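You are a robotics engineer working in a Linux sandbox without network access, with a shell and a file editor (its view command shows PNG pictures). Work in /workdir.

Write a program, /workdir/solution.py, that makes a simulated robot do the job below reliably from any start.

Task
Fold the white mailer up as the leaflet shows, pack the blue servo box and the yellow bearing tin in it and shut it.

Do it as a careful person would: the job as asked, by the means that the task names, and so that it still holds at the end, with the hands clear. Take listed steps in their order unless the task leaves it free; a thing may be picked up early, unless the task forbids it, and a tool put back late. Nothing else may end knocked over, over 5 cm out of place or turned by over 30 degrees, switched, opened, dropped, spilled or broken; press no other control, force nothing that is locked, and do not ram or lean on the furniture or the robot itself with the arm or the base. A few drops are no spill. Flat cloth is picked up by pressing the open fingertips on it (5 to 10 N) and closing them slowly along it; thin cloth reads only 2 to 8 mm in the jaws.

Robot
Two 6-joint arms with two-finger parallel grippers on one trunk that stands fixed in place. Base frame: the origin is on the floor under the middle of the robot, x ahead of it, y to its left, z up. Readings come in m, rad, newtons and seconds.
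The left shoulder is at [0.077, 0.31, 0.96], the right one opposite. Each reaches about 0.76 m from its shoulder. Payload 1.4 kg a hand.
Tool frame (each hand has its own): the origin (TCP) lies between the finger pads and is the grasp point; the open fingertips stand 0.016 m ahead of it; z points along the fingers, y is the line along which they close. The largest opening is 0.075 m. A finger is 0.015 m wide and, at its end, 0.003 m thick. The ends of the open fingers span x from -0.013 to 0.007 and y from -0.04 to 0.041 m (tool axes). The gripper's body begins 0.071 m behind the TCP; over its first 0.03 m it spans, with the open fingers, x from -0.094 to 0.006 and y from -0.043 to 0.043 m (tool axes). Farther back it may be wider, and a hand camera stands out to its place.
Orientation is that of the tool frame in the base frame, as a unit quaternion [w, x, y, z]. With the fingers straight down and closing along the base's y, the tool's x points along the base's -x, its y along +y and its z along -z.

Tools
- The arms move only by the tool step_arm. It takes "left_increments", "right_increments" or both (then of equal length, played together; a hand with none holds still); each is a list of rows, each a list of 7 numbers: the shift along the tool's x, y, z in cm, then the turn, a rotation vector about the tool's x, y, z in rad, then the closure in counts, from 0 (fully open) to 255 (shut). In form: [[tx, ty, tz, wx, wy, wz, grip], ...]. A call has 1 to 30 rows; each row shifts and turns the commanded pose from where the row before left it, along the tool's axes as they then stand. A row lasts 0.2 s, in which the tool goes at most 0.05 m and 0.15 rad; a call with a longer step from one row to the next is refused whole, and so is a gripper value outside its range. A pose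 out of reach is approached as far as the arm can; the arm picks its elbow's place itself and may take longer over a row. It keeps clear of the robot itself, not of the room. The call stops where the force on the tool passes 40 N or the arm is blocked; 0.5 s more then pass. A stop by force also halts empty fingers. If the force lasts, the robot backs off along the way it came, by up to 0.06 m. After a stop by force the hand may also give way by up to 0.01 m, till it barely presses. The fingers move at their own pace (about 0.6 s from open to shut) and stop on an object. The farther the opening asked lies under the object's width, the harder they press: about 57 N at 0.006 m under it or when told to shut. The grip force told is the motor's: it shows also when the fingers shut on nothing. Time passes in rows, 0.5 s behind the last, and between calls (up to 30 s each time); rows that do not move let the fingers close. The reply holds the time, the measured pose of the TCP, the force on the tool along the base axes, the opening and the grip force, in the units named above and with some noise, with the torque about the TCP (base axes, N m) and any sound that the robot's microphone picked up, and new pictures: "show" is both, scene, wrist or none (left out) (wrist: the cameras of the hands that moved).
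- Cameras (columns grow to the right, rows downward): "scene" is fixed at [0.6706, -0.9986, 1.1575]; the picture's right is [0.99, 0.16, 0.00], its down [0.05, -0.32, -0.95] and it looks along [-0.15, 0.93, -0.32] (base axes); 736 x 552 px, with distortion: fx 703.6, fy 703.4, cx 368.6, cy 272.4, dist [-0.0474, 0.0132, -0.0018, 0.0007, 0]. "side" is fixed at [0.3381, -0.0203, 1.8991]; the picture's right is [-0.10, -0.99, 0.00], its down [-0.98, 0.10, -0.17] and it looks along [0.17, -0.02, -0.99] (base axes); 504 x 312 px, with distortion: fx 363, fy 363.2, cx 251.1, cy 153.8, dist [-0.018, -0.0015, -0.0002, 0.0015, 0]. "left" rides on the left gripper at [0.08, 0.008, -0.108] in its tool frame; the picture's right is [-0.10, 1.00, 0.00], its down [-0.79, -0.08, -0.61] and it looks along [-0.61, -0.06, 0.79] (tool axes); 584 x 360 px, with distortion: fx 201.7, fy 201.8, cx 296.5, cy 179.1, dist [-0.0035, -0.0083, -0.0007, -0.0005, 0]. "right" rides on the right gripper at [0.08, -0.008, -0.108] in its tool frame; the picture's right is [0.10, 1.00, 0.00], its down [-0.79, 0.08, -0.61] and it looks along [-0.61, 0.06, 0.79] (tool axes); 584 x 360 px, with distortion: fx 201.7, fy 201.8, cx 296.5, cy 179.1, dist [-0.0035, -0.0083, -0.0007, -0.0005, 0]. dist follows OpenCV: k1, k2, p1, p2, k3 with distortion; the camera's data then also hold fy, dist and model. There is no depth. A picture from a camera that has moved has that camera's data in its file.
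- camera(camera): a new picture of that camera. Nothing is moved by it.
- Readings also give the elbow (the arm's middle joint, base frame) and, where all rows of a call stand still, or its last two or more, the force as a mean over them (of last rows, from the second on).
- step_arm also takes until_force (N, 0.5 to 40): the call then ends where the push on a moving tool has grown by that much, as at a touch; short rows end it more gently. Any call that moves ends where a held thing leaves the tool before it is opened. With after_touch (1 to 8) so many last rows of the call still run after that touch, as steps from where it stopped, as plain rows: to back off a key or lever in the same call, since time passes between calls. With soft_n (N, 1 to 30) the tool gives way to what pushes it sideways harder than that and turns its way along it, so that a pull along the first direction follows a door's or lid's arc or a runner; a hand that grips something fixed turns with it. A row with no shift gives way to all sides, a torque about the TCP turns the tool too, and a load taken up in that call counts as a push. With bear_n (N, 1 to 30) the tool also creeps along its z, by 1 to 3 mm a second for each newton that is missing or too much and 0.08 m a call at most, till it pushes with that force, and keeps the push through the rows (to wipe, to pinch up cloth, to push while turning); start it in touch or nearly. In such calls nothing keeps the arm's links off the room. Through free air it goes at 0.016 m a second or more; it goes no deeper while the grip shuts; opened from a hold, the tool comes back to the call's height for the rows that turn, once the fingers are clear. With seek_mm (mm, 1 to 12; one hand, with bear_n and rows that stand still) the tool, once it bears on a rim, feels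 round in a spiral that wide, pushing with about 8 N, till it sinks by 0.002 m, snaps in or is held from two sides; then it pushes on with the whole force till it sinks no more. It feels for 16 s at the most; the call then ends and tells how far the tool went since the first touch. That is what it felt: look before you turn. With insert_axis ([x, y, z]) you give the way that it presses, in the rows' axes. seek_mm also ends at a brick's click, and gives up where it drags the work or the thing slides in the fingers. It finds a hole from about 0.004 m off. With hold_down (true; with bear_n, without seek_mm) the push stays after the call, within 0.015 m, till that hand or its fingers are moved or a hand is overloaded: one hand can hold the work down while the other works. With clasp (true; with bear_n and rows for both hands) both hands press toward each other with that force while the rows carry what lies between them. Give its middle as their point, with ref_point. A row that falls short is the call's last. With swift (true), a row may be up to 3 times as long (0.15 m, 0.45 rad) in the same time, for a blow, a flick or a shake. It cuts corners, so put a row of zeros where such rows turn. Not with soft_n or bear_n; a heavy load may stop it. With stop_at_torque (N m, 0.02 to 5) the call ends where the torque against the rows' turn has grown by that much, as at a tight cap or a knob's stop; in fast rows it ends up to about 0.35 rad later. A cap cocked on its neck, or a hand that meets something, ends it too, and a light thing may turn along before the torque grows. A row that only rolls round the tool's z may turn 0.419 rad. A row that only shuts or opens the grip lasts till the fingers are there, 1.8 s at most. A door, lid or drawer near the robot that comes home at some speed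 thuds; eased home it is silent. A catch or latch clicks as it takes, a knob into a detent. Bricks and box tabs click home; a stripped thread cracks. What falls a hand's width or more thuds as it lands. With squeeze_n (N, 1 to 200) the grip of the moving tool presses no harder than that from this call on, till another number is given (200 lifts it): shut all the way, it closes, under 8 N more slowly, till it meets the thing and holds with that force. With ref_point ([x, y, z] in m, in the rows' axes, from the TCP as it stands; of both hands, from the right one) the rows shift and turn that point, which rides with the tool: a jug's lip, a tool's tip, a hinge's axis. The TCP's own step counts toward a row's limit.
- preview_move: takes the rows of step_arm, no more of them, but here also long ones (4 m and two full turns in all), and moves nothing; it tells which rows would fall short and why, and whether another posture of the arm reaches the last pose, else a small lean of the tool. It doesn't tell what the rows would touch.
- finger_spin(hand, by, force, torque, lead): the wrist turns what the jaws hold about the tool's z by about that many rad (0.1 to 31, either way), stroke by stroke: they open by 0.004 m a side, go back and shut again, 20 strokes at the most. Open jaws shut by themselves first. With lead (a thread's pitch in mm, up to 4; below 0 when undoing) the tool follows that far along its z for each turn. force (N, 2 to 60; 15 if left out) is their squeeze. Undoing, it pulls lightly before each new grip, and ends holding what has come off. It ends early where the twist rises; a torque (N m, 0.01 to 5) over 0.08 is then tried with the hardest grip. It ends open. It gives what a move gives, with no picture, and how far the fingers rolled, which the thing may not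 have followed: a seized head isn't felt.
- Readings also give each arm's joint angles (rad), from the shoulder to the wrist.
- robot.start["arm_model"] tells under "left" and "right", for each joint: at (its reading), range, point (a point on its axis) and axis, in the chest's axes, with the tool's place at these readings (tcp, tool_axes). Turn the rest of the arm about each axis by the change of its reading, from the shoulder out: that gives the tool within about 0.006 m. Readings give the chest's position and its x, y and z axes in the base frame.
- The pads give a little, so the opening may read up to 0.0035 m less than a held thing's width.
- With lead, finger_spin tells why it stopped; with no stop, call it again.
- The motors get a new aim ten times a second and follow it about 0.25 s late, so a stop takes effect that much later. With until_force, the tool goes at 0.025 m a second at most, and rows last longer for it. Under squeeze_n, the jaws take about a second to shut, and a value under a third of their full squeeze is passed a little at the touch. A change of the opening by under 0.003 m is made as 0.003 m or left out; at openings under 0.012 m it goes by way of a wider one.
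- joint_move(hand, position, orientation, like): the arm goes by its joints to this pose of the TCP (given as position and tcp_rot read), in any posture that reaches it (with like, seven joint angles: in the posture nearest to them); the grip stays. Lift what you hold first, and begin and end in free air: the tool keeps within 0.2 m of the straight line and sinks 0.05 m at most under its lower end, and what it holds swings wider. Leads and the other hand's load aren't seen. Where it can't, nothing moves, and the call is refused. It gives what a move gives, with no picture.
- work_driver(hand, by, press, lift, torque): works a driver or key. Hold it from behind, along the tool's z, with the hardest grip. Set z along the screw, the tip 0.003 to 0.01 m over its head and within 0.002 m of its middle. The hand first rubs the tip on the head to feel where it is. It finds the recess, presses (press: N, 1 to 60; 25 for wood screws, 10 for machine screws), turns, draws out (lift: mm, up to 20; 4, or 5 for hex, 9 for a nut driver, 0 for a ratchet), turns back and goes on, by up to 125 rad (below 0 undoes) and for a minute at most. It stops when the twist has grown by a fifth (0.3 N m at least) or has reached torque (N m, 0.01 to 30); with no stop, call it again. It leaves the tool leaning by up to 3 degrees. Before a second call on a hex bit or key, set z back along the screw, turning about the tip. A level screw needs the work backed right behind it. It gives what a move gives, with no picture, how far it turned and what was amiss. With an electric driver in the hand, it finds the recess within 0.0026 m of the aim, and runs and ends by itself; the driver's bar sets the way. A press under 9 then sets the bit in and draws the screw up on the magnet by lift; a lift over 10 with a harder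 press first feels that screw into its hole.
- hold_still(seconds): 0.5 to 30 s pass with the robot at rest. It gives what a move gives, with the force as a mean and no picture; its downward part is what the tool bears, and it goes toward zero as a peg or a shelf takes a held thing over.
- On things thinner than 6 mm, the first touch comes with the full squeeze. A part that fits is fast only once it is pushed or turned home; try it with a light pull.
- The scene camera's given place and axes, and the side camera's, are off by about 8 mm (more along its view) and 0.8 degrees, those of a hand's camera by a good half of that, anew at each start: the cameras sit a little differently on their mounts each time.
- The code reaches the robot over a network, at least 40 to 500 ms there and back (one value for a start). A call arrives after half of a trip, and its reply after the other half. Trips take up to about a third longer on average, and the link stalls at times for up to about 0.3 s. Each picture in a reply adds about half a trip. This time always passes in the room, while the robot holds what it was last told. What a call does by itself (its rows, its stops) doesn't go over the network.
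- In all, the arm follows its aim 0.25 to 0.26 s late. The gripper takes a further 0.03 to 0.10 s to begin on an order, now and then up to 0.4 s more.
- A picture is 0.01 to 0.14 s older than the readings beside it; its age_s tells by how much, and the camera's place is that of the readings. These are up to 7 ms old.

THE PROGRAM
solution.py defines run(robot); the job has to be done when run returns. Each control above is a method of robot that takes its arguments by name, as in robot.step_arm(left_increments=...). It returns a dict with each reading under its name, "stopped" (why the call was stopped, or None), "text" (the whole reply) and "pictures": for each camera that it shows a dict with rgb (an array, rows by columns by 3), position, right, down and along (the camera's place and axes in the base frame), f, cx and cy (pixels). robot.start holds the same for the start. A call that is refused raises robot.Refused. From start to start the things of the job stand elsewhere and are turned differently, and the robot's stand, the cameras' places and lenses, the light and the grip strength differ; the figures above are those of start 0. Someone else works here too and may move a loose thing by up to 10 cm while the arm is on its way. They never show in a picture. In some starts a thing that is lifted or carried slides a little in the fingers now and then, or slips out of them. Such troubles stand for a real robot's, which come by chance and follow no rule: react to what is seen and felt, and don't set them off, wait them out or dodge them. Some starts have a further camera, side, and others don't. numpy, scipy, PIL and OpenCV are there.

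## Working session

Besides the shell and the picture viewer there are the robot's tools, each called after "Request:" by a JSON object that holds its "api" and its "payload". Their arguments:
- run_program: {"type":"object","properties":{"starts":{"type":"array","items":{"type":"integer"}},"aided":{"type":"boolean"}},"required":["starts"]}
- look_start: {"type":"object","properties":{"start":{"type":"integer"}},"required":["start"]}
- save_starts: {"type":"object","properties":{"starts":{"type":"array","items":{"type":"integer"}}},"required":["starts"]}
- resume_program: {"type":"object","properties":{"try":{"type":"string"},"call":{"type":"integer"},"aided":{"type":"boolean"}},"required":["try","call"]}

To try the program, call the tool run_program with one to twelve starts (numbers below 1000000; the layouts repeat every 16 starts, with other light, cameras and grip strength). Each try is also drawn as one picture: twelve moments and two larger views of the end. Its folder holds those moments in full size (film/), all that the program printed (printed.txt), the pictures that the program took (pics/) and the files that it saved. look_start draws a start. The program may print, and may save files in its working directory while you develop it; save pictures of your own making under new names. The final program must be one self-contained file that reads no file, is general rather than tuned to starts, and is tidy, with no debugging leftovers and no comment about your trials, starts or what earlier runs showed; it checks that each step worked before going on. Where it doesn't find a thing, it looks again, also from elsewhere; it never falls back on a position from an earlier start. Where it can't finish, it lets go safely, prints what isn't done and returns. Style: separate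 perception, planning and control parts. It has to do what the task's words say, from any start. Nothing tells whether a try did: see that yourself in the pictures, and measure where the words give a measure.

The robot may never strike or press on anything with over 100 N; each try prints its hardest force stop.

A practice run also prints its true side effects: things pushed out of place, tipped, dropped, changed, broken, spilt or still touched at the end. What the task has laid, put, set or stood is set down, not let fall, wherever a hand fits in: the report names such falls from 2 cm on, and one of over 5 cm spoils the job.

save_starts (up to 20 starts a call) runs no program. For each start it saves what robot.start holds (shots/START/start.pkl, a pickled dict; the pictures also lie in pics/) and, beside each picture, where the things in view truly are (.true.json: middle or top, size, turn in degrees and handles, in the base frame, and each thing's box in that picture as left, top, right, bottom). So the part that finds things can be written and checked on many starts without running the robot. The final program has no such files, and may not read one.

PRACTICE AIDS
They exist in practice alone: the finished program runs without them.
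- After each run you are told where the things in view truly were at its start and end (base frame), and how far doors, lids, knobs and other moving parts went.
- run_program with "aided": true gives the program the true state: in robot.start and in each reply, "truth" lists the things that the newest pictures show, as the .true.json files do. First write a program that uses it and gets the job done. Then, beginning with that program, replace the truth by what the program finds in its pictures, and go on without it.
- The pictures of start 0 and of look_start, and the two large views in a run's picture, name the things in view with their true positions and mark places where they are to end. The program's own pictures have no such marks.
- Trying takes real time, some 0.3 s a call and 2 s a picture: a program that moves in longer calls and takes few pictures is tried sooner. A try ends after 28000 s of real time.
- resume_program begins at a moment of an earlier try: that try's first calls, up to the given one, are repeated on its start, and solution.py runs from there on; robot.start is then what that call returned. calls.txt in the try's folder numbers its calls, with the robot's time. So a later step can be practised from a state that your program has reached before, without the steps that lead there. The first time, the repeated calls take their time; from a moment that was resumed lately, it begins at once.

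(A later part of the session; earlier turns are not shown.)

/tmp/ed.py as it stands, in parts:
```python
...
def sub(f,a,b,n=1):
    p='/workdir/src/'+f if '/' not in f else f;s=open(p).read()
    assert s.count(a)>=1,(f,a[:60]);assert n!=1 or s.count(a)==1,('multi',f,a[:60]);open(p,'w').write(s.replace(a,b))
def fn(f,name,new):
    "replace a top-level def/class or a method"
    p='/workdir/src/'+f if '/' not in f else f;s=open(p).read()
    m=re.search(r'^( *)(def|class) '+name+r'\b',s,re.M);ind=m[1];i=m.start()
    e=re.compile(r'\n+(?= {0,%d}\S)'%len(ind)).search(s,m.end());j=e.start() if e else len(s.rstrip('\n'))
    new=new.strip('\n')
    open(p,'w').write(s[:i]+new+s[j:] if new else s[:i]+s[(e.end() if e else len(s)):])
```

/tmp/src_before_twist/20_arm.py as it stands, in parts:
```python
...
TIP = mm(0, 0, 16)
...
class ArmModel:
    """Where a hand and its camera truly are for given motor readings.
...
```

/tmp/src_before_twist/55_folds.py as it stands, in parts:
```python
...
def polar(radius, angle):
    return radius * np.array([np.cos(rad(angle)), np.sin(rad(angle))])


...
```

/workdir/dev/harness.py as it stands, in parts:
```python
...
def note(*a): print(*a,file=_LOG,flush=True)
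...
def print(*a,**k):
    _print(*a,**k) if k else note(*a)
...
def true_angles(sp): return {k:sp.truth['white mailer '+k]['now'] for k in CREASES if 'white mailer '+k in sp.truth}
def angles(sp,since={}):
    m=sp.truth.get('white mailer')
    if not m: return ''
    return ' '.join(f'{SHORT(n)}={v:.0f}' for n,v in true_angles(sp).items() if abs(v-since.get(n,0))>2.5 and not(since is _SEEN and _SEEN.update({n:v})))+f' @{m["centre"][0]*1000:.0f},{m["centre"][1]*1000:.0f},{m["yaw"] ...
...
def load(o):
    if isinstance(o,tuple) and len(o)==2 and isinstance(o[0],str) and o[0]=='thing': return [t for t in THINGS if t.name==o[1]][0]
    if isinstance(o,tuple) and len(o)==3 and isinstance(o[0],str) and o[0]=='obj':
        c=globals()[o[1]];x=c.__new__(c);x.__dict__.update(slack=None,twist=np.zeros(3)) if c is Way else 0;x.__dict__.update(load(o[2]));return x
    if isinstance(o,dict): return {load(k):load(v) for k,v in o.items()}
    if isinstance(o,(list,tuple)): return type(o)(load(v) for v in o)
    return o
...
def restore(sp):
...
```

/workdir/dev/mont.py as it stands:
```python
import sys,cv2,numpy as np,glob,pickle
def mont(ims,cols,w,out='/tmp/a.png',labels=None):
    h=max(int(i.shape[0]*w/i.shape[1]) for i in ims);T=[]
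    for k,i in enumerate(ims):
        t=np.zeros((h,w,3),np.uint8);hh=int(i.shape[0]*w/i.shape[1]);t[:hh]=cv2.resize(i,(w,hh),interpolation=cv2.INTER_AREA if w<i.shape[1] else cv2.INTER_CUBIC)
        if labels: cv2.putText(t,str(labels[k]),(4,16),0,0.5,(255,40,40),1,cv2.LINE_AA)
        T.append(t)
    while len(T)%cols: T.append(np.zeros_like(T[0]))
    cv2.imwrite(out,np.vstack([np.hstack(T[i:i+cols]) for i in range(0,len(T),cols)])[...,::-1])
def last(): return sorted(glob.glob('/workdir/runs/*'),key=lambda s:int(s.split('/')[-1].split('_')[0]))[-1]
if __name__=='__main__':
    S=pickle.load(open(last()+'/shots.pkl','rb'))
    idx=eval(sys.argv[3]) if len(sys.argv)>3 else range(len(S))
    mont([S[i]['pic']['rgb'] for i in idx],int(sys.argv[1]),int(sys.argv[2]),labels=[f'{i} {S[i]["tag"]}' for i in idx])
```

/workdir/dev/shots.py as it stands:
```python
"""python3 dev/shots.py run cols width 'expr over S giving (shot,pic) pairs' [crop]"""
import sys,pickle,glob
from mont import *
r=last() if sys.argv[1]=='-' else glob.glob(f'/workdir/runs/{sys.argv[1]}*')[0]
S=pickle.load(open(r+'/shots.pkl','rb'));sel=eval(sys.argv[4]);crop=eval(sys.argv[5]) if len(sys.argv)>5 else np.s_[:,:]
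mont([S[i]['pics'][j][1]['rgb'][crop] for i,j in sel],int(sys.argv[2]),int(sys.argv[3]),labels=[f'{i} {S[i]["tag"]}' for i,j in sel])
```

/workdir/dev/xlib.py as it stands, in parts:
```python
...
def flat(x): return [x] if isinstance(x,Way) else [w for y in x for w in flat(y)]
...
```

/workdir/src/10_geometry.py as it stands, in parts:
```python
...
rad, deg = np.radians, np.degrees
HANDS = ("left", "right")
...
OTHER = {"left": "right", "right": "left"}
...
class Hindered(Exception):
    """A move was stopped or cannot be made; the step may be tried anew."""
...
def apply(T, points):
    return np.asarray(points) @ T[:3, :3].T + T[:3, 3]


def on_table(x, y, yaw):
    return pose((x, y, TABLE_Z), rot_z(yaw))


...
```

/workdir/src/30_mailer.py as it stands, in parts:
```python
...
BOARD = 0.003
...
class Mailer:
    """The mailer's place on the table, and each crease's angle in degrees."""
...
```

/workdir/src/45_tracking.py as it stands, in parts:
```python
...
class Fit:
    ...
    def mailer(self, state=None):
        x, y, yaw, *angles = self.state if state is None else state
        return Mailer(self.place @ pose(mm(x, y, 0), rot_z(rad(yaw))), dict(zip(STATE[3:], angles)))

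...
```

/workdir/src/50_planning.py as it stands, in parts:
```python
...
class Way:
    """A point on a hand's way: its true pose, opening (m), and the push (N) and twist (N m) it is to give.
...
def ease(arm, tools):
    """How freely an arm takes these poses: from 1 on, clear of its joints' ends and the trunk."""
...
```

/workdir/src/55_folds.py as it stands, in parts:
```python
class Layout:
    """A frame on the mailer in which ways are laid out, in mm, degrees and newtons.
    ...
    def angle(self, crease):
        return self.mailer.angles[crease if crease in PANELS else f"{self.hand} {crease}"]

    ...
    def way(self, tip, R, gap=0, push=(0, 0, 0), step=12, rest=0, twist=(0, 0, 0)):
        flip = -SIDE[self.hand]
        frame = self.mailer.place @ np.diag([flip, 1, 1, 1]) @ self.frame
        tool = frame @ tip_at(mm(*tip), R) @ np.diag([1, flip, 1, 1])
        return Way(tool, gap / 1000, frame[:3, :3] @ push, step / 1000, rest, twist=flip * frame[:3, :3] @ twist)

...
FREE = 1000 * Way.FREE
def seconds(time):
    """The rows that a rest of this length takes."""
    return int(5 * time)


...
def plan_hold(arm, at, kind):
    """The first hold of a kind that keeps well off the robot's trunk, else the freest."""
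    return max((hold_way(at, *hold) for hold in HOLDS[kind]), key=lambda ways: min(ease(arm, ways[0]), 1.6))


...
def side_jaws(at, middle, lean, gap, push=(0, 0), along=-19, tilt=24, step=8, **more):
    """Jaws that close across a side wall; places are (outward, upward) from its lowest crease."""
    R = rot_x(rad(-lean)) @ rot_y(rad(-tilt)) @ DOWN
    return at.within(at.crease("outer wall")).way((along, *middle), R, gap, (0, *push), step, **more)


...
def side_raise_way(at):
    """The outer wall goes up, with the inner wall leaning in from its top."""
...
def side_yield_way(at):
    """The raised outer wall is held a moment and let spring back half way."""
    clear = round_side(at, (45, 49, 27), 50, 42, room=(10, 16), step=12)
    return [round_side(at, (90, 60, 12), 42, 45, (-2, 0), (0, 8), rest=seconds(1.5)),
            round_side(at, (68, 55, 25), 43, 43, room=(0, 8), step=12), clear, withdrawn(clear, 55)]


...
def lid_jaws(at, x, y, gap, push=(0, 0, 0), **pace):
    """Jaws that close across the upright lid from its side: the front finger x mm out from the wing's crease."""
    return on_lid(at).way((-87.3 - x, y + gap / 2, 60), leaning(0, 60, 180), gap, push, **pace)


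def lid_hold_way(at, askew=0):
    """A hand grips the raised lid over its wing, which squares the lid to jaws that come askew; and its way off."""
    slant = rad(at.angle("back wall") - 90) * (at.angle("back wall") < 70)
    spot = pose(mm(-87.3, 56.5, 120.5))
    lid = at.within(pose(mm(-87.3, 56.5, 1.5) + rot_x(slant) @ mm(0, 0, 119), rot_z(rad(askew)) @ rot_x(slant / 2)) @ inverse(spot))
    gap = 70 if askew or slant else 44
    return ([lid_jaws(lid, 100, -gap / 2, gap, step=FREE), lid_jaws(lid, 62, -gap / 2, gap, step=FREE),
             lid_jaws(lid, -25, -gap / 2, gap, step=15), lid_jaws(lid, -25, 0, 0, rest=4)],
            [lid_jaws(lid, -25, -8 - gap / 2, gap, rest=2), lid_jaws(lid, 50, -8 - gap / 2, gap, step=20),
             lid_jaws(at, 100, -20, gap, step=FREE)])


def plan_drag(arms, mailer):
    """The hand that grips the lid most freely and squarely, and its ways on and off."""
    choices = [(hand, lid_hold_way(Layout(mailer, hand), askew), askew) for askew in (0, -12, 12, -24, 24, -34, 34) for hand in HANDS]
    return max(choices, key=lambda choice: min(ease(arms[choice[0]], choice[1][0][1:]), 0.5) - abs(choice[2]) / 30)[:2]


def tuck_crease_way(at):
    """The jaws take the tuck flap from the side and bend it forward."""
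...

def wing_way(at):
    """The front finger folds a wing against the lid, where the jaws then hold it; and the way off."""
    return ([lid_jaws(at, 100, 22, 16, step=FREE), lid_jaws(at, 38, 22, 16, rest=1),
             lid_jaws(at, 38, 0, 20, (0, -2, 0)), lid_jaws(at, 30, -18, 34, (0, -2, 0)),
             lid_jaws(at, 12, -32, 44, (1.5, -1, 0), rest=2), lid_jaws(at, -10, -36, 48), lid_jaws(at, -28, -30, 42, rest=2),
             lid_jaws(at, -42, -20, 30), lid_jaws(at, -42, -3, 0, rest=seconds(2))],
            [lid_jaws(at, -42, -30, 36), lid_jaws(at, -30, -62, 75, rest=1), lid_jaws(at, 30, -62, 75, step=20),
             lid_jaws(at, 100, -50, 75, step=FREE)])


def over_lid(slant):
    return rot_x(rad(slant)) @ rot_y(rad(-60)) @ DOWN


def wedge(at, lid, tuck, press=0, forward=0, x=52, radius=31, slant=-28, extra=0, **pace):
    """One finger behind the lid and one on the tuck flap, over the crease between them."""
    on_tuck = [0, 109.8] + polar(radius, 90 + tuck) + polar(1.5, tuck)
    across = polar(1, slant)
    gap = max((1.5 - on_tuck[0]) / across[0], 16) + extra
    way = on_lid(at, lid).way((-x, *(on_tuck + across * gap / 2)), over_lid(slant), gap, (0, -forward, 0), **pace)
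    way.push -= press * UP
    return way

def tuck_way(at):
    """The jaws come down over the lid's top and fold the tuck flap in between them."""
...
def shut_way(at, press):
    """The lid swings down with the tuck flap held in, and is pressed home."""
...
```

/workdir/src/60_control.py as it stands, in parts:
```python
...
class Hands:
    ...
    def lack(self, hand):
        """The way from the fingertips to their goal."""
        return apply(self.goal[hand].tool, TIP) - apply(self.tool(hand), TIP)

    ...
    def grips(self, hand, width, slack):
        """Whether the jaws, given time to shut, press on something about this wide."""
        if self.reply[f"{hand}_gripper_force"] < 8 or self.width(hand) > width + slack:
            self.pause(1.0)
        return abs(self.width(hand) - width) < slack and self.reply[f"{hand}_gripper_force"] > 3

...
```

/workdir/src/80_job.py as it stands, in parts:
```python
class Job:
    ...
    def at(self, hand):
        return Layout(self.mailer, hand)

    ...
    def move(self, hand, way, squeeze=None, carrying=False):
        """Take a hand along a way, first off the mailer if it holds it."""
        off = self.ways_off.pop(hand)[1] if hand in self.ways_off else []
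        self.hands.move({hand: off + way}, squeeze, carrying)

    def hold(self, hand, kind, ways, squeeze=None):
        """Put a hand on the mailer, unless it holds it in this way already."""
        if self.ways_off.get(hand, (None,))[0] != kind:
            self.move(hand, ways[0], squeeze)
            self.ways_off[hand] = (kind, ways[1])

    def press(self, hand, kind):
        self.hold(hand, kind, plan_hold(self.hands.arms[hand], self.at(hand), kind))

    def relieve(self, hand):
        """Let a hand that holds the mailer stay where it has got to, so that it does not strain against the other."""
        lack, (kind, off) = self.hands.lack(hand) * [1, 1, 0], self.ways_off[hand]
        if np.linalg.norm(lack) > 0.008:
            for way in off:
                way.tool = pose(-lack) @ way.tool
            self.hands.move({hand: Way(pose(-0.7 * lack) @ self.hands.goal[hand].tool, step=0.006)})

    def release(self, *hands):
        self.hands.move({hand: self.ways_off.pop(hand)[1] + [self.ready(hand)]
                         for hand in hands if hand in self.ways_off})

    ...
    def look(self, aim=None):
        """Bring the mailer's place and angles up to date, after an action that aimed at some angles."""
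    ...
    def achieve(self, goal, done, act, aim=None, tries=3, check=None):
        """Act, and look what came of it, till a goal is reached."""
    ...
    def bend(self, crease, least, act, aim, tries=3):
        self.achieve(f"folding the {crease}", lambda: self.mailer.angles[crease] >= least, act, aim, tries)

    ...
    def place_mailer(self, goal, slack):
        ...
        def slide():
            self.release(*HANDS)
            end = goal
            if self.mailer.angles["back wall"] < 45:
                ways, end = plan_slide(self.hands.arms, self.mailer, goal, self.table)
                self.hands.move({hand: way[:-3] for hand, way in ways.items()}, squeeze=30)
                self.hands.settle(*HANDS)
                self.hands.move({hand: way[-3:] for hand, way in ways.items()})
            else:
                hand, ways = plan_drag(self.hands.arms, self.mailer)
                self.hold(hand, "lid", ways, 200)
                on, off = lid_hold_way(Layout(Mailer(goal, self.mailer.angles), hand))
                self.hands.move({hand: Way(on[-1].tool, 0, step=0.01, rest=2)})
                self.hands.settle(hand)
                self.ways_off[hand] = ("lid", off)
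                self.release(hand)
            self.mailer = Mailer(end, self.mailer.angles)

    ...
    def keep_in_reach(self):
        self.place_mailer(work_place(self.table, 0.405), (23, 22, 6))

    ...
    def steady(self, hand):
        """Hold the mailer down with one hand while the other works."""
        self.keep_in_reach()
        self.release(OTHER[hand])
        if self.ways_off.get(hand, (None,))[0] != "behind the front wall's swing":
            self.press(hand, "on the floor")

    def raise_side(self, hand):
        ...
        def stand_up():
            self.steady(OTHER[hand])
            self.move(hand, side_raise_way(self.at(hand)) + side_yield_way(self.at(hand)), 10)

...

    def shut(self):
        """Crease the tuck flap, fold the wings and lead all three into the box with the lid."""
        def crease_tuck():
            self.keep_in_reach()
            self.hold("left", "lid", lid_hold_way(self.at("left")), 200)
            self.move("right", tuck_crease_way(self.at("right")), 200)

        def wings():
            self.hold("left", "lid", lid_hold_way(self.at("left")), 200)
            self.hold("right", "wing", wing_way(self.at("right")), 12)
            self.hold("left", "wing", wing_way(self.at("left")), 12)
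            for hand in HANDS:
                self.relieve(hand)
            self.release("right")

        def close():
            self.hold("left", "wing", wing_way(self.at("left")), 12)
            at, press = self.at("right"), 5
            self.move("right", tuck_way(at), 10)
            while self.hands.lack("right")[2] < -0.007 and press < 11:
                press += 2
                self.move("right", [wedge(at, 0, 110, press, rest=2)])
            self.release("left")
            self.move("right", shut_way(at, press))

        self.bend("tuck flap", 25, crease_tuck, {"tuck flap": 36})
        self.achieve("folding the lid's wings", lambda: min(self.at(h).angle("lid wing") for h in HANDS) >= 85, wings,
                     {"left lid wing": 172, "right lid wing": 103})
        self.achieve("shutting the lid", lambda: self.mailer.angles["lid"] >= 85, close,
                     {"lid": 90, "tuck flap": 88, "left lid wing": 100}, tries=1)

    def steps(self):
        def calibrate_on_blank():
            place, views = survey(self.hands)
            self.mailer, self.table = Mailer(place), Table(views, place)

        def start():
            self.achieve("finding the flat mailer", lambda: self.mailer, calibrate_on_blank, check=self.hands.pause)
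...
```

```bash
cd /workdir/dev; cat > x.py <<'E'
CFG.update(verbose=True, both=True)
def main(sp):
    job,name=restore(sp);CFG['job']=job;self=job
    self.keep_in_reach()
    self.hold("left", "lid", lid_hold_way(self.at("left")), 200)
    self.move("right", tuck_crease_way(self.at("right")), 200)
    self.look({"tuck flap": 36})
    note('angles',{k:round(v) for k,v in self.mailer.angles.items()}, true_angles(sp))
    CFG.update(fine=('hold',),pics=('scene','right'))
    self.hold("right", "wing", wing_way(self.at("right")), 12)
E
./mk dev/x.py; grep -n "world shift" ../runs/117_*/log.txt; ./seg 117_start19 right pack 150
```

```text
../runs/117_start17/log.txt:1:world shift [-3.4 -6.9] -1.7
../runs/117_start18/log.txt:1:world shift [-11.7  -3.8] -1.1
../runs/117_start19/log.txt:1:world shift [ 5.1 -9.1] -1.6
../runs/117_start20/log.txt:1:world shift [-3.1  5.6] 1.1
../runs/117_start21/log.txt:1:world shift [-4.7  5.3] 1.0
../runs/117_start22/log.txt:1:world shift [-4.  -9.9] -0.6
../runs/117_start24/log.txt:1:world shift [-4.6  5.4] 0.2
../runs/117_start27/log.txt:1:world shift [-6.8 -0.6] 0.3
## 117_start19
 313 pick l[-406 52 92] w75/0 F3 @384,15,-87
 315 pick l[-409 51 5] w46/20 F2
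 317 carry l[-36 -5 10] w46/19 F3
 318 carry l[-31 -49 108] w56/0 F2
LOOK 323 [33] q0.35 @395,8,-88
 324 pick r[422 80 85] w75/0 F2 @384,15,-87
 326 pick r[421 82 4] w48/18 F4
 328 carry r[27 0 7] w48/18 F4
 329 carry r[27 -44 103] w58/0 F2
LOOK 334 [36] q0.36 @394,9,-88
 335 other_pictures l[-114 -45 161] w0/38 F2 r[108 -42 157] w0/29 F3 @384,15,-87
```

Request:
{"api": "resume_program", "payload": {"try": "117_start19", "call": 341, "aided": true}}

```text
start 19: the program ran to its end; ended at 1254 s after 35 calls; force stops 1, the hardest at 40 N; side effects: parcel lid is still touched; parcel right dust is still touched; parcel left dust is still touched; picture: runs/118_start19/film.png
truly, at the start (base frame, m): white mailer middle [0.394, -0.128, 0.741], turned 23.0 degrees; blue servo box middle [0.42, 0.22, 0.75], turned -29.0 degrees; white mailer inside top [0.393, -0.125, 0.743], turned 23.0 degrees; yellow bearing tin middle [0.482, -0.361, 0.748], turned 75.0 degrees; white mailer lid middle [0.327, 0.028, 0.741], turned to -0.0 degrees (shut 90.0, open 0.0); white mailer left lid wing middle [0.227, -0.014, 0.741], turned to 0.0 degrees (shut 90.0, open 0.0); white mailer tuck flap middle [0.295, 0.102, 0.741], turned to -0.0 degrees (shut 90.0, open 0.0); white mailer back wall middle [0.36, -0.049, 0.741], turned to -0.0 degrees (shut 90.0, open 0.0); white mailer left back ear middle [0.251, -0.098, 0.741], turned to 0.0 degrees (shut 90.0, open 0.0); white mailer right lid wing middle [0.427, 0.072, 0.741], turned to 0.0 degrees (shut 90.0, open 0.0); white mailer right back ear middle [0.471, -0.003, 0.741], turned to 0.0 degrees (shut 90.0, open 0.0); white mailer left outer wall middle [0.277, -0.179, 0.741], turned to -0.0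 degrees (shut 90.0, open 0.0); white mailer left wall top middle [0.247, -0.192, 0.741], turned to -0.0 degrees (shut 90.0, open 0.0); white mailer left inner wall middle [0.217, -0.205, 0.741], turned to -0.0 degrees (shut 90.0, open 0.0); white mailer right outer wall middle [0.512, -0.078, 0.741], turned to -0.0 degrees (shut 90.0, open 0.0); white mailer left front ear middle [0.318, -0.254, 0.741], turned to -0.0 degrees (shut 90.0, open 0.0)
truly, at the end (base frame, m): white mailer middle [0.38, 0.016, 0.742], turned -86.0 degrees; blue servo box middle [0.377, 0.051, 0.753], turned 3.0 degrees; white mailer inside top [0.384, 0.016, 0.743], turned -86.0 degrees; yellow bearing tin middle [0.369, -0.013, 0.751], turned 62.0 degrees; white mailer right lid wing middle [0.439, -0.046, 0.856], turned to 172.0 degrees (shut 90.0, open 0.0); white mailer left lid wing middle [0.43, 0.128, 0.857], turned to 2.9 degrees (shut 90.0, open 0.0); white mailer lid middle [0.438, 0.019, 0.856], turned to -0.7 degrees (shut 90.0, open 0.0); white mailer tuck flap middle [0.423, 0.018, 0.932], turned to 36.3 degrees (shut 90.0, open 0.0); white mailer right wall top middle [0.386, -0.079, 0.801], turned to 86.8 degrees (shut 90.0, open 0.0); white mailer left wall top middle [0.374, 0.111, 0.801], turned to 81.2 degrees (shut 90.0, open 0.0); white mailer right back ear middle [0.418, -0.077, 0.77], turned to 89.5 degrees (shut 90.0, open 0.0); white mailer left back ear middle [0.406, 0.113, 0.77], turned to 89.5 degrees (shut 90.0, open 0.0); white mailer back wall middle [0.437, 0.02, 0.771], turned to 89.9 degrees (shut 90.0, open 0.0); white mailer right inner wall middle [0.386, -0.075, 0.772], turned to 92.5 degrees (shut 90.0, open 0.0); white mailer left inner wall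 middle [0.375, 0.107, 0.773], turned to 98.0 degrees (shut 90.0, open 0.0); white mailer right outer wall middle [0.386, -0.082, 0.771], turned to 89.5 degrees (shut 90.0, open 0.0)
truly, parts that move: white mailer lid turns from 90 (shut) to 0 (open) degrees: -0 at the start, -1.1 to 5.2 on the way, -0.7 at the end; white mailer left lid wing turns from 90 (shut) to 0 (open) degrees: 0 at the start, 0 to 27.7 on the way, 2.9 at the end; white mailer tuck flap turns from 90 (shut) to 0 (open) degrees: -0 at the start, -1.2 to 36.3 on the way, 36.3 at the end; white mailer back wall turns from 90 (shut) to 0 (open) degrees: -0 at the start, -0.2 to 146.2 on the way, 89.9 at the end; white mailer left back ear turns from 90 (shut) to 0 (open) degrees: 0 at the start, -21.8 to 90 on the way, 89.5 at the end; white mailer right lid wing turns from 90 (shut) to 0 (open) degrees: 0 at the start, 0 to 172 on the way, 172 at the end; white mailer right back ear turns from 90 (shut) to 0 (open) degrees: 0 at the start, -21.8 to 90 on the way, 89.5 at the end; white mailer left outer wall turns from 90 (shut) to 0 (open) degrees: -0 at the start, -0.2 to 90.4 on the way, 89.6 at the end
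```

```bash
cd /workdir/dev; ./lg 118 1 400; cat ../runs/118_start19/calls.txt | tail -38 | head -8 | cut -c1-200
```

```text
resumed /workdir/runs/117_start19/ck_pack.pkl 0.0011
 342 hold l[-61 59 123] w2/50 F2 r[107 -41 156] w0/30 F3 LLW=3 @381,15,-86
 345 main l[-62 58 123] w2/50 F2 r[175 43 199] w30/0 F4 TF=36 @382,15,-87
LOOK 349 [0] q0.28 TF=37 @393,6,-88
angles {'front wall': 89, 'back wall': 91, 'lid': -1, 'tuck flap': 37, 'left front ear': 90, 'left back ear': 90, 'left lid wing': 9, 'left outer wall': 90, 'left wall top': 83, 'left inner wall': 98, 'right front ear': 90, 'right back ear': 90, 'right lid wing': 1, 'right outer wall': 90, 'right wall top': 83, 'right inner wall': 98, 'tilt': 0} {'front wall': 89.4, 'back wall': 89.8, 'lid': 0.1, 
 350 hold l[-62 58 123] w2/50 F1 r[183 92 118] w16/0 F6 g[187 90 121] @382,15,-87
 353 hold l[-62 58 123] w2/50 F2 r[122 90 117] w16/0 F4 g[125 90 121]
 356 hold l[-62 59 123] w2/50 F1 r[120 69 116] w20/0 F6 g[125 70 121] RLW=8 @381,15,-87
 359 hold l[-63 60 123] w2/50 F2 r[119 73 116] w34/0 F6 g[117 60 121] RLW=13 @375,15,-88
 362 hold l[-62 60 122] w2/50 F3 r[102 64 117] w44/0 F5 g[98 58 121] RLW=64 @374,17,-88
 365 hold l[-61 60 122] w2/50 F2 r[79 53 116] w48/0 F6 g[79 57 121] RLW=114 @377,17,-87
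 368 hold l[-62 60 122] w2/50 F3 r[60 54 117] w42/0 F2 g[61 55 121] RLW=142 @378,17,-87
 371 hold l[-63 59 122] w2/50 F2 r[42 56 117] w31/0 F6 g[47 58 121] RLW=159 @379,16,-87
 374 hold l[-61 60 122] w2/50 F2 r[42 55 117] w9/15 F4 g[46 59 121] RLW=172 @380,16,-86
END FW=89 BW=90 TF=36 LFE=90 LBE=90 LLW=3 LOW=90 LWT=81 LIW=98 RFE=90 RBE=90 RLW=172 ROW=90 RWT=87 RIW=92 calls 376 real 113 from 00:47:57
339 1189.7 s camera
340 1190.0 s camera
341 1191.5 s hold_still
342 1198.5 s step_arm
343 1205.9 s step_arm
344 1213.2 s step_arm
345 1216.3 s step_arm
346 1221.7 s step_arm
```

```bash
cd /workdir/dev; python3 shots.py 118 3 440 "[(i,j) for j in (0,1) for i in (3,4,5)]"; python3 - <<'E'
import pickle,numpy as np
S=pickle.load(open('/workdir/runs/118_start19/shots.pkl','rb'))
for s in S: print(s['tag'],[ (k[13:],v['now']) for k,v in s['truth'].items() if k in('white mailer right lid wing','white mailer lid','white mailer back wall')], s['truth']['white mailer']['centre'],s['truth']['white mailer']['yaw'],s['truth']['white mailer'].get('tilt'))
E
```

```text
gather #349 [('lid', 0.1), ('back wall', 89.8), ('right lid wing', 0.5)] [0.382, 0.015, 0.742] -87.0 0
gather #352 [('lid', 0.1), ('back wall', 89.8), ('right lid wing', 0.5)] [0.382, 0.015, 0.742] -87.0 0
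gather #355 [('lid', 0.1), ('back wall', 89.8), ('right lid wing', 0.5)] [0.382, 0.015, 0.742] -87.0 0
gather #358 [('lid', 0.0), ('back wall', 89.8), ('right lid wing', 8.0)] [0.381, 0.015, 0.742] -87.0 0
gather #361 [('lid', -0.7), ('back wall', 89.8), ('right lid wing', 13.1)] [0.375, 0.015, 0.742] -88.0 0
gather #364 [('lid', -0.9), ('back wall', 89.8), ('right lid wing', 64.2)] [0.374, 0.017, 0.741] -88.0 0
gather #367 [('lid', -1.1), ('back wall', 89.8), ('right lid wing', 114.3)] [0.377, 0.017, 0.742] -87.0 0
gather #370 [('lid', -1.1), ('back wall', 89.9), ('right lid wing', 141.7)] [0.378, 0.017, 0.742] -87.0 0
gather #373 [('lid', -1.1), ('back wall', 89.8), ('right lid wing', 158.9)] [0.379, 0.016, 0.742] -87.0 0
gather #376 [('lid', -0.7), ('back wall', 89.9), ('right lid wing', 172.0)] [0.38, 0.016, 0.742] -86.0 0
```

View /tmp/a.png

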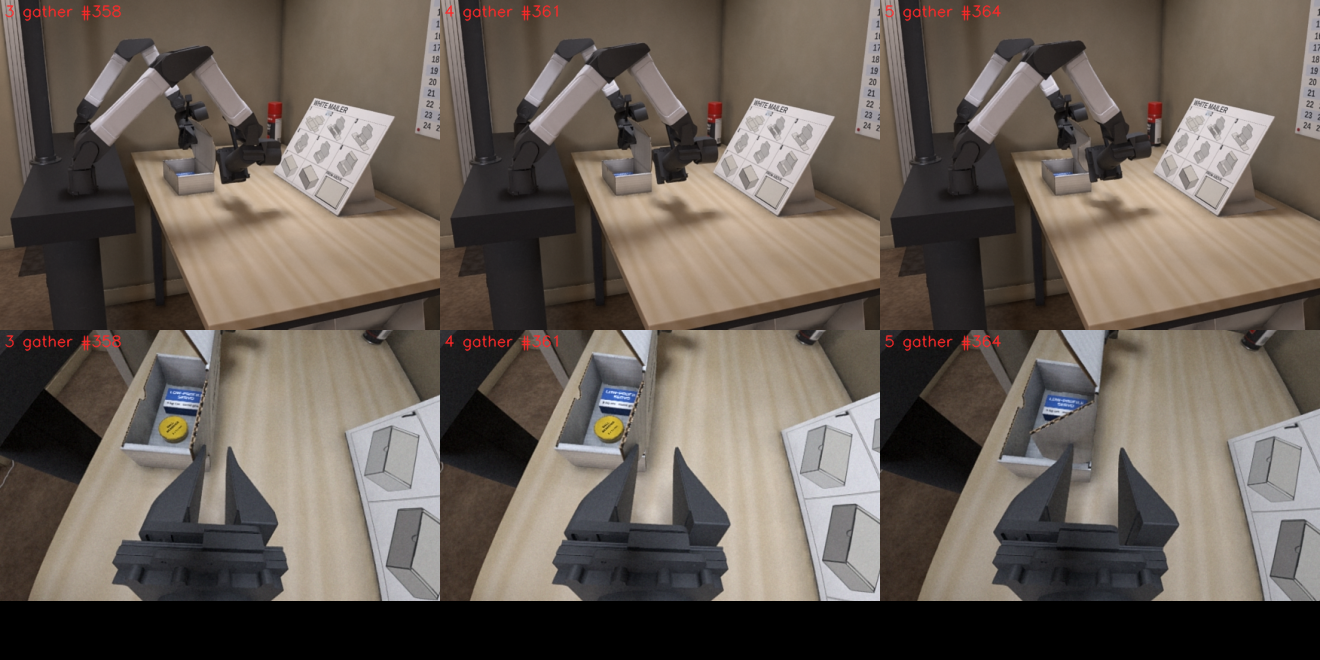

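```bash
cd /workdir/dev; ./seg 117_start22 ears END 150 | head -30; ./seg 117_start18 ears END 150; ./seg 117_start20 ears sides 150;  ./seg 117_start21 ears sides 150
```

```text
## 117_start22
 249 lift r[224 -20 89] w11/0 F2 ROW=25 @407,9,-90
LOOK 253 [26] q0.38 ROW=26 @405,-1,-91
 255 crease r[160 -36 5] w4/24 F10 ROW=-0 RWT=41 @407,9,-90
 257 crease r[166 -45 105] w36/0 F3 ROW=10 RWT=48 RIW=30
LOOK 261 [27] q0.38 ROW=10 RWT=43 @405,-1,-91
 263 stand_up r[196 -50 96] w67/0 F1 RBE=93 RWT=54 RIW=34 @409,12,-89
LOOK 267 [28] q0.33 RIW=47 @409,3,-91 ERR RWT:54>43 RIW:34>47
 #269 row 22 (left hand): the force on the tool passed its limit at 40 N 
 269 stand_up r[134 -18 39] w62/0 F2 ROW=15 @412,17,-89
While folding the right outer wall: row 22 (left hand): the force on the tool passed its limit at 40 N.
 270 back_off r[161 -47 133] w75/0 F3 @412,20,-89
 271 back_off l[-66 -28 100] w0/42 F4 @412,19,-89
LOOK 276 [29] q0.45 ROW=16 @411,10,-90 ERR RWT:54>43 RIW:34>46
 277 hold l[-39 2 10] w0/42 F24 @412,19,-89
 280 stand_up r[188 -43 98] w68/0 F5 ROW=9 RWT=41 RIW=26 @413,19,-89
LOOK 284 [30] q0.37 ROW=10 RIW=23 @412,9,-90
## 117_start18
 228 lift r[225 -18 81] w11/0 F2 ROW=34 @431,4,-93
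LOOK 232 [23] q0.34 ROW=36 @419,-1,-94
 234 crease r[155 -38 8] w3/24 F14 ROW=-0 RWT=70 RIW=4 @432,4,-93
 236 crease r[164 -44 101] w35/0 F3 ROW=14 RWT=50 RIW=18
LOOK 240 [24] q0.31 ROW=12 RWT=45 @420,1,-94
 242 stand_up r[189 -40 94] w67/0 F4 ROW=45 @432,4,-93
LOOK 246 [25] q0.34 ROW=45 @420,-0,-94
 247 release l[-193 -27 138] w0/41 F3 @432,4,-93
 248 hold r[34 8 10] w0/30 F21
 250 lift l[-227 -25 79] w11/0 F3 LOW=20
LOOK 254 [26] q0.40 LOW=21 @420,-1,-94
 256 crease l[-161 -43 6] w4/22 F15 LOW=-0 LWT=12 LIW=67 @432,4,-93
 258 crease l[-166 -51 97] w35/0 F3 LOW=13 LWT=18 LIW=38
LOOK 262 [27] q0.39 LOW=13 LWT=21 @420,-1,-94
 264 crease l[-161 -45 6] w4/22 F15 LOW=-0 LWT=34 LIW=44 @432,4,-93
 266 crease l[-167 -49 97] w35/0 F4 LOW=8 LIW=38
LOOK 270 [28] q0.39 LWT=38 @420,0,-94
 272 crease l[-158 -44 6] w3/23 F14 LOW=-0 LWT=57 LIW=20 @432,5,-93
 274 crease l[-168 -50 97] w35/0 F4 LOW=7 LWT=49 LIW=29
LOOK 278 [29] q0.38 @420,0,-94
 279 stand_up l[-128 -25 43] w57/3 F13 LFE=86 LOW=21 LWT=77 LIW=52 @433,4,-94
While folding the left outer wall: the left hand was held back.
 280 back_off l[-165 -58 122] w75/0 F2 LFE=82 LWT=49 LIW=35
 281 back_off r[77 -25 101] w0/31 F3 LOW=13
LOOK 286 [30] q0.36 LOW=13 LIW=44 RIW=19 @421,-1,-94
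 287 hold r[37 4 9] w0/31 F23 @434,5,-93
 288 stand_up l[-129 -26 42] w55/3 F11 LFE=89 LBE=89 LOW=22 LWT=79 LIW=53 @434,4,-94
While folding the left outer wall: the left hand was held back.
 289 back_off l[-165 -59 123] w74/0 F3 LFE=77 LWT=49 LIW=36
 290 back_off r[73 -25 101] w0/31 F5 @435,4,-94
LOOK 295 [31] q0.38 LFE=77 @422,-1,-94
 296 hold r[34 7 10] w0/30 F21 @435,4,-94
 297 stand_up l[-127 -25 46] w56/2 F13 LFE=87 LOW=26 LWT=76 LIW=50
While folding the left outer wall: the left hand was held back.
 298 back_off l[-167 -58 128] w75/0 F3 LFE=82 LWT=49 LIW=35
 299 back_off r[76 -24 102] w0/30 F3
LOOK 304 [32] q0.38 @423,-1,-95
 in achieve
## 117_start20
 200 lift r[227 -19 83] w11/0 F3 ROW=35 @429,-9,-95
LOOK 204 [20] q0.32 ROW=37 @425,-5,-94
 206 crease r[159 -37 6] w4/22 F16 ROW=-0 RWT=50 RIW=26 @429,-9,-95
 208 crease r[168 -44 100] w35/0 F3 ROW=11 RIW=22
LOOK 212 [21] q0.31 ROW=8 RWT=55 @426,-2,-94
 214 stand_up r[195 -40 93] w68/0 F3 ROW=45 @429,-9,-95
LOOK 218 [22] q0.30 ROW=45 @427,-5,-94
 219 release l[-189 -21 139] w0/38 F4 @429,-9,-95
 220 hold l[-69 49 117] w0/39 F4 BW=72 @433,-15,-100
 221 slide l[-75 21 118] w0/39 F3
 222 settle l[-75 21 118] w0/39 F2
 223 release l[-190 -41 140] w0/43 F3
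LOOK 228 [23] q0.37 @429,-9,-99
 229 hold l[-65 48 118] w0/44 F4 @437,-16,-104
 230 slide l[-76 12 119] w0/43 F3
 231 settle l[-77 13 119] w0/43 F2
 232 release l[-187 -43 139] w0/40 F1
LOOK 237 [24] q0.36 @432,-10,-103
 238 hold l[-65 49 117] w0/43 F1 @439,-17,-107
 239 slide l[-77 6 118] w0/43 F4
 240 settle l[-76 5 119] w0/43 F4
 241 release l[-184 -52 139] w0/39 F1
LOOK 246 [25] q0.38 @435,-12,-106
 247 hold r[71 62 118] w2/56 F2 BW=87 ROW=43 @413,-20,-94
 248 slide r[70 60 119] w2/56 F3 @406,-1,-91
 249 settle r[70 61 118] w2/57 F3 @406,2,-91
 250 release r[206 9 139] w0/43 F3 @395,3,-96
LOOK 255 [26] q0.33 BW=86 @390,8,-96
 256 hold r[40 7 10] w0/43 F24 @395,3,-96
 258 lift l[-223 -18 83] w12/0 F2 LOW=34 @396,3,-96
LOOK 262 [27] q0.28 LOW=35 LIW=29 @389,10,-95
 264 crease l[-157 -40 7] w3/26 F15 LOW=-0 LWT=68 LIW=7 @396,3,-96
 266 crease l[-164 -48 100] w35/0 F2 LOW=12 LWT=49 LIW=22
LOOK 270 [28] q0.25 LOW=12 LWT=45 @389,10,-95
 272 stand_up l[-193 -44 93] w68/0 F4 BW=84 LOW=45 @396,4,-96
LOOK 276 [29] q0.26 LOW=44 @390,9,-95
## 117_start21
 202 lift r[224 -19 84] w12/0 F3 ROW=34 @404,-6,-96
LOOK 206 [20] q0.33 ROW=35 @400,0,-95
 208 crease r[157 -38 5] w4/20 F15 ROW=-0 RWT=49 RIW=29 @404,-6,-96
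 210 crease r[162 -43 102] w34/0 F4 ROW=12
LOOK 214 [21] q0.32 ROW=12 RWT=50 @399,0,-95
 216 stand_up r[193 -43 95] w68/0 F2 ROW=45 @405,-6,-96
LOOK 220 [22] q0.31 ROW=45 @399,0,-95
 221 release l[-193 -27 140] w0/22 F4 @405,-6,-96
 222 hold r[34 7 10] w0/12 F22
 224 lift l[-227 -20 83] w11/0 F5 LOW=34 LIW=24
LOOK 228 [23] q0.37 LOW=33 LIW=27 @399,0,-95
 230 crease l[-160 -40 3] w4/21 F11 LOW=-0 LWT=47 LIW=30 @405,-6,-96
 232 crease l[-168 -48 102] w35/0 F5 LOW=12 LIW=26
LOOK 236 [24] q0.35 LOW=10 LWT=48 @400,0,-95
 238 stand_up l[-197 -43 94] w67/0 F1 LBE=83 LOW=45 @405,-6,-96
LOOK 242 [25] q0.33 LOW=43 @400,0,-95
```

```bash
cd /workdir/dev; cat ed.py; cat ../src/50_planning.py | head -60; cat pv.py | head -30; sed -n 1,60p t8.py
```

```text
import re,sys
def sub(f,a,b,n=1):
    p='/workdir/src/'+f if '/' not in f else f;s=open(p).read()
    assert s.count(a)>=1,(f,a[:60]);assert n!=1 or s.count(a)==1,('multi',f,a[:60]);open(p,'w').write(s.replace(a,b))
def fn(f,name,new):
    "replace a top-level def/class or a method"
    p='/workdir/src/'+f if '/' not in f else f;s=open(p).read()
    m=re.search(r'^( *)(def|class) '+name+r'\b',s,re.M);ind=m[1];i=m.start()
    e=re.compile(r'\n+(?= {0,%d}\S)'%len(ind)).search(s,m.end());j=e.start() if e else len(s.rstrip('\n'))
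    new=new.strip('\n')
    open(p,'w').write(s[:i]+new+s[j:] if new else s[:i]+s[(e.end() if e else len(s)):])
# ======================================================================================
# Planning
# ======================================================================================

class Way:
    """A point on a hand's way: its true pose, opening (m), and the push (N) and twist (N m) it is to give.

    The step is the longest row (m) on the leg that leads there and rest is rows spent there.
    With a slack (m), the hand goes on only if it has come that near.
    """

    FREE = 0.03

    def __init__(self, tool, opening=None, push=(0, 0, 0), step=FREE, rest=0, slack=None, twist=(0, 0, 0)):
        self.tool, self.opening = tool, opening
        self.push, self.twist = np.asarray(push, float), np.asarray(twist, float)
        self.step, self.rest, self.slack = step, rest, slack


HAND_CORNERS = np.array([mm(x, y, z) for xs, ys, zs in (((105,), (-20, 20), (-96, -129)),
                                                        ((-94, 8), (-48, 48), (-54, -84)),
                                                        ((-74, -14), (-28, 28), (-120, -160, -200)))
                         for x in xs for y in ys for z in zs])
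SHELF_X, SHELF_Z = 0.16, 0.905


def leaning(bearing, lean, roll=0):
    """Tool axes with the fingers leaning toward a bearing; unrolled, the camera trails (degrees)."""
    return rot_z(rad(bearing)) @ rot_y(-rad(lean)) @ DOWN @ rot_z(rad(roll))


def tip_at(point, R):
    """The tool's pose with the middle of the fingertips at a point."""
    return pose(point - R @ TIP, R)


def tip_drop(R, opening=0.0):
    """How far the fingertips' lowest corner lies under their middle."""
    return 0.0063 * abs(R[2, 0]) + (0.004 + opening / 2) * abs(R[2, 1])


def ease(arm, tools):
    """How freely an arm takes these poses: from 1 on, clear of its joints' ends and the trunk."""
    worst = np.inf
    for tool in tools:
        tool = getattr(tool, "tool", tool)
        corners = apply(tool, HAND_CORNERS)
        body = np.maximum(corners[:, 0] - SHELF_X, corners[:, 2] - SHELF_Z).min()
        worst = min(worst, joint_room(arm.joints(tool)) / 0.08, body / 0.025)
        if worst < 0:
            break
    return worst


def first_free(arm, plans, enough=1.0):
    """The first of these ways that the arm takes freely, else the freest; and its ease."""
    best = (None, -np.inf)
    for plan in plans:
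        score = ease(arm, plan)
        if score > best[1]:
from core import *
from mont import *
import pickle,glob
SHORT=lambda n:''.join(w[0] for w in n.split()).upper()
def load(run): return pickle.load(open(glob.glob(f'/workdir/runs/{run}*')[0]+'/shots.pkl','rb'))
def tframe(s,n='white mailer'):
    m=s['truth'][n];return s['W']@on_table(*m['centre'][:2],rad(m['yaw']))
def tstate(s):
    T=s['truth'];ang={k:T['white mailer '+k]['now'] for k in CREASES if 'white mailer '+k in T}
    return Mailer(tframe(s),ang),T['white mailer'].get('tilt',0)
def views(s):
    out={}
    for n,p in s['pics']: v=View(p);v.name=n;v.shown=clear_of(v,sarms(s));out[n]=v
    return out
def crop(v,m,img,size=300):
    c=v.project(apply(m.place,mm(0,30,50)));d=np.linalg.norm(v.pose[:3,3]-m.place[:3,3]);r=int(np.clip(v.focal[0]*0.2/d,70,150))
    x0,y0=int(c[0]-r),int(c[1]-r);M=np.array([[size/2/r,0,-x0*size/2/r],[0,size/2/r,-y0*size/2/r]])
    return cv2.warpAffine(img,M,(size,size),flags=cv2.INTER_CUBIC),M
def g2(x,lo,hi): return cv2.cvtColor(np.clip((x-lo)/(hi-lo)*255,0,255).astype(np.uint8),cv2.COLOR_GRAY2RGB)
def tmailer(s):
    m,t=tstate(s)
    if t>2:
        m.angles['tilt']=t;m.place=m.place@pose(mm(0,-56.5*(1-np.cos(rad(t))),0))
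    return m
def overlay(v,m,img=None,size=400,others=()):
    im,M=crop(v,m,v.rgb if img is None else img,size)
    for mm_,col in((m,None),*others):
        p,t,b=visible_parts(np.array(list(mm_.poses().values())),v.pose[:3,3])[0];a=v.project(p-t*.3);c=v.project(p+t*.3)
        for i in range(len(p)):
            k=col or ((0,160,255) if b[i] else (0,255,0))
from core import *
arms={h:ArmModel(h,np.eye(4)) for h in HANDS}
for x,y,yaw,bw in ((.324,-.038,-74,49),(.33,0,-90,54),(.34,0,-90,54),(.35,0.04,-105,54),(.39,0,-90,54),(.39,0,-90,84),(.43,0,-90,84),(.46,0,-105,84),(.499,-.009,-114,78),(.33,0.03,-70,84),(.40,0.08,-60,84),(.45,-0.08,-130,84),(.35,0,-45,84)):
    m=Mailer(on_table(x,y,rad(yaw)),{'back wall':bw})
    h,(on,off)=plan_drag(arms,m)
    print(x,y,yaw,bw,h,[round(ease(arms[h],[w]),1) for w in on+off],[round(deg(gap(w.tool,arms[h].within_reach(w.tool))[1])) for w in on],round(deg(gap(on[-1].tool,lid_hold_way(Layout(m,h))[0][-1].tool)[1])))
```

```bash
cd /workdir/dev; cat > e1.py <<'E'
from ed import *
F='55_folds.py';J='80_job.py'
fn(F,'side_yield_way','''
def side_stand_way(at):
    """A finger slips under the outer wall's ridge and pushes the wall upright, from where it springs back half way."""
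    def on_wall(angle, push=0, **pace):
        tip = polar(50, angle) + [0, 1.5] + polar(4.5, angle - 90)
        return side_jaws(at, tip, 57, 0, polar(push, angle + 90), tilt=angle / 4, **pace)

    def beside(out, up, push=(0, 0), **pace):
        return side_jaws(at, (out, up), 55, 0, push, tilt=0, **pace)

    return [beside(115, 70, step=FREE), beside(100, 28, step=25), beside(90, 8), beside(66, 8, (-0.5, 0)),
            beside(54, 9, (-1.2, 0.3), rest=1), on_wall(25, 1.2), on_wall(45, 1.2), on_wall(68, 1.5),
            on_wall(90, 2.2, rest=seconds(2)), on_wall(65, step=15), on_wall(35, step=15), beside(105, 70, step=25)]
''')
sub(J,'side_raise_way(self.at(hand)) + side_yield_way(self.at(hand)), 10)','side_stand_way(self.at(hand)), 12)')
sub(F,'''    slant = rad(at.angle("back wall") - 90) * (at.angle("back wall") < 70)
''','''    slant = rad(at.angle("back wall") - 90)
''')
sub(F,'gap = 70 if askew or slant else 44','gap = 70 if askew or slant < -0.06 else 44')
fn(F,'wing_way','''
def wing_way(at):
    """The front finger folds a wing against the lid, where the jaws then hold it.

    Returns the way to the wing, the folding, and the way off. A flat wing takes a hard push before it gives.
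    """
    push = 3 * (at.angle("lid wing") < 45)
    fold = [lid_jaws(at, 38, 0, 20, (0, -push / 2, 0)), lid_jaws(at, 35, -9, 26, (0, -push, 0), rest=3),
            lid_jaws(at, 28, -20, 34, (0, -push / 1.5, 0)), lid_jaws(at, 12, -32, 44, (1.5, -1, 0), rest=2),
            lid_jaws(at, -10, -36, 48), lid_jaws(at, -28, -30, 42, rest=2), lid_jaws(at, -42, -20, 30),
            lid_jaws(at, -42, -3, 0, rest=seconds(2))]
    fold[3].slack = 0.017
    return ([lid_jaws(at, 100, 22, 16, step=FREE), lid_jaws(at, 38, 22, 16, rest=1)], fold,
            [lid_jaws(at, -42, -30, 36), lid_jaws(at, -30, -62, 75, rest=1), lid_jaws(at, 30, -62, 75, step=20),
             lid_jaws(at, 100, -50, 75, step=FREE)])


def bracing(hold, way):
    """The way of a hand that stays in its hold and takes up the pushes along the other hand's way."""
    return [Way(hold.tool, hold.opening, -point.push,
                twist=np.cross(apply(hold.tool, TIP) - apply(point.tool, TIP), point.push)) for point in way]
''')
fn(J,'hold','''
    def holding(self, hand):
        return self.ways_off[hand][0] if hand in self.ways_off else None

    def pinched(self, hand, part, width, off):
        """Make sure that the jaws have a part of the mailer this thick between them."""
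        if not self.hands.grips(hand, width, 0.0015 + width / 4):
            raise Hindered(f"the {part} is not in the {hand} jaws")
        self.ways_off[hand] = (part, off)

    def grip_lid(self, hand, ways=None):
        if self.holding(hand) != "lid":
            on, off = ways or lid_hold_way(self.at(hand))
            self.move(hand, on, 200)
            self.pinched(hand, "lid", BOARD, off)

    def grip_wings(self, *hands):
        """Fold wings against the lid and hold them there; a single one while the other hand holds the lid."""
        to, fold, off = {}, {}, {}
        for hand in hands:
            to, fold[hand], off[hand] = wing_way(self.at(hand))
            self.move(hand, to, 12)
        self.hands.move({hand: fold.get(hand) or bracing(self.hands.goal[hand], fold[OTHER[hand]]) for hand in HANDS})
        for hand in hands:
            self.pinched(hand, "wing", 2 * BOARD + 0.002, off[hand])
'''.replace('to, fold, off = {}, {}, {}','fold, off = {}, {}'))
fn(J,'press','''
    def press(self, hand, kind):
        """Press the mailer to the table, unless the hand does so in this way already."""
        if self.holding(hand) != kind:
            on, off = plan_hold(self.hands.arms[hand], self.at(hand), kind)
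            self.move(hand, on)
            self.ways_off[hand] = (kind, off)
''')
sub(J,'self.hold(hand, "lid", ways, 200)','self.grip_lid(hand, ways)')
sub(J,'self.ways_off.get(hand, (None,))[0] != "behind','self.holding(hand) != "behind')
fn(J,'shut','''
    def shut(self):
        """Crease the tuck flap, fold the wings and lead all three into the box with the lid."""
        def crease_tuck():
            self.keep_in_reach()
            self.grip_lid("left")
            self.move("right", tuck_crease_way(self.at("right")), 200)

        def wings():
            if flat := [hand for hand in HANDS if self.at(hand).angle("lid wing") < 45]:
                self.keep_in_reach()
                self.grip_lid(flat[0])
                self.grip_wings(OTHER[flat[0]])
                self.grip_wings(flat[0])
            else:
                self.grip_wings(*HANDS)
            for hand in HANDS:
                self.relieve(hand)
            self.release("right")

        def close():
            self.achieve("folding the lid's wings", lambda: self.holding("left") == "wing", wings,
                         {"left lid wing": 172, "right lid wing": 103})
            at, press = self.at("right"), 5
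            self.move("right", tuck_way(at), 10)
            while self.hands.lack("right")[2] < -0.007 and press < 11:
                press += 2
                self.move("right", [wedge(at, 0, 110, press, rest=2)])
            if np.linalg.norm(self.hands.lack("right")) > 0.016:
                raise Hindered("the tuck flap does not give")
            self.release("left")
            self.move("right", shut_way(at, press))

        self.bend("tuck flap", 25, crease_tuck, {"tuck flap": 36})
        self.achieve("shutting the lid", lambda: self.mailer.angles["lid"] >= 85, close,
                     {"lid": 90, "tuck flap": 88, "left lid wing": 100}, tries=3)
''')
sub(F,'for askew in (0, -12, 12, -24, 24, -34, 34) for hand in HANDS]','for askew in (0, -12, 12, -24, 24, -34, 34)\n               for hand in HANDS if mailer.angles[f"{hand} lid wing"] < 45]')
sub(F,'''    return max(choices, key=lambda choice: min(ease(arms[choice[0]]''','''    if not choices:
        raise Hindered("the wings are in the way")
    return max(choices, key=lambda choice: min(ease(arms[choice[0]]''')
E
python3 e1.py; cat > t9.py <<'E'
from core import *
arms={h:ArmModel(h,np.eye(4)) for h in HANDS}
for x,y,yaw in ((.382,0,-90),(.382,.022,-96),(.382,-.022,-84),(.382,.022,-84),(.405,0,-90),(.428,.022,-96),(.428,-.022,-84),(.428,.022,-84)):
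    m=Mailer(on_table(x,y,rad(yaw)),{'back wall':80,'left outer wall':10,'left wall top':49,'left inner wall':27})
    print(x,y,yaw,[round(ease(arms['left'],[w]),1) for w in side_stand_way(Layout(m,'left'))])
E
python3 t9.py
cat > x.py <<'E'
CFG.update(verbose=True, stop='sides',fine=('stand_up',))
E
./mk dev/x.py
```

```text
0.382 0 -90 [np.float64(3.9), np.float64(3.9), np.float64(3.9), np.float64(3.9), np.float64(3.9), np.float64(3.3), np.float64(2.9), np.float64(2.4), np.float64(2.0), np.float64(2.5), np.float64(3.1), np.float64(3.9)]
0.382 0.022 -96 [np.float64(5.2), np.float64(5.1), np.float64(5.1), np.float64(5.0), np.float64(4.9), np.float64(4.4), np.float64(3.9), np.float64(3.3), np.float64(2.8), np.float64(3.4), np.float64(4.1), np.float64(5.1)]
0.382 -0.022 -84 [np.float64(2.5), np.float64(2.6), np.float64(2.6), np.float64(2.7), np.float64(2.8), np.float64(2.2), np.float64(1.9), np.float64(1.5), np.float64(1.3), np.float64(1.6), np.float64(2.0), np.float64(2.6)]
0.382 0.022 -84 [np.float64(2.5), np.float64(2.6), np.float64(2.6), np.float64(2.7), np.float64(2.8), np.float64(2.2), np.float64(1.9), np.float64(1.5), np.float64(1.3), np.float64(1.6), np.float64(2.0), np.float64(2.6)]
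0.405 0 -90 [np.float64(4.8), np.float64(4.8), np.float64(4.8), np.float64(4.8), np.float64(4.8), np.float64(4.2), np.float64(3.8), np.float64(3.3), np.float64(2.9), np.float64(3.4), np.float64(4.0), np.float64(4.8)]
0.428 0.022 -96 [np.float64(3.8), np.float64(5.8), np.float64(6.9), np.float64(6.8), np.float64(6.8), np.float64(6.2), np.float64(5.7), np.float64(5.1), np.float64(4.6), np.float64(5.2), np.float64(6.0), np.float64(4.4)]
0.428 -0.022 -84 [np.float64(4.4), np.float64(4.4), np.float64(4.5), np.float64(4.6), np.float64(4.6), np.float64(4.1), np.float64(3.7), np.float64(3.4), np.float64(3.1), np.float64(3.4), np.float64(3.9), np.float64(4.4)]
0.428 0.022 -84 [np.float64(4.4), np.float64(4.4), np.float64(4.5), np.float64(4.6), np.float64(4.6), np.float64(4.1), np.float64(3.7), np.float64(3.4), np.float64(3.1), np.float64(3.4), np.float64(3.9), np.float64(4.4)]
```

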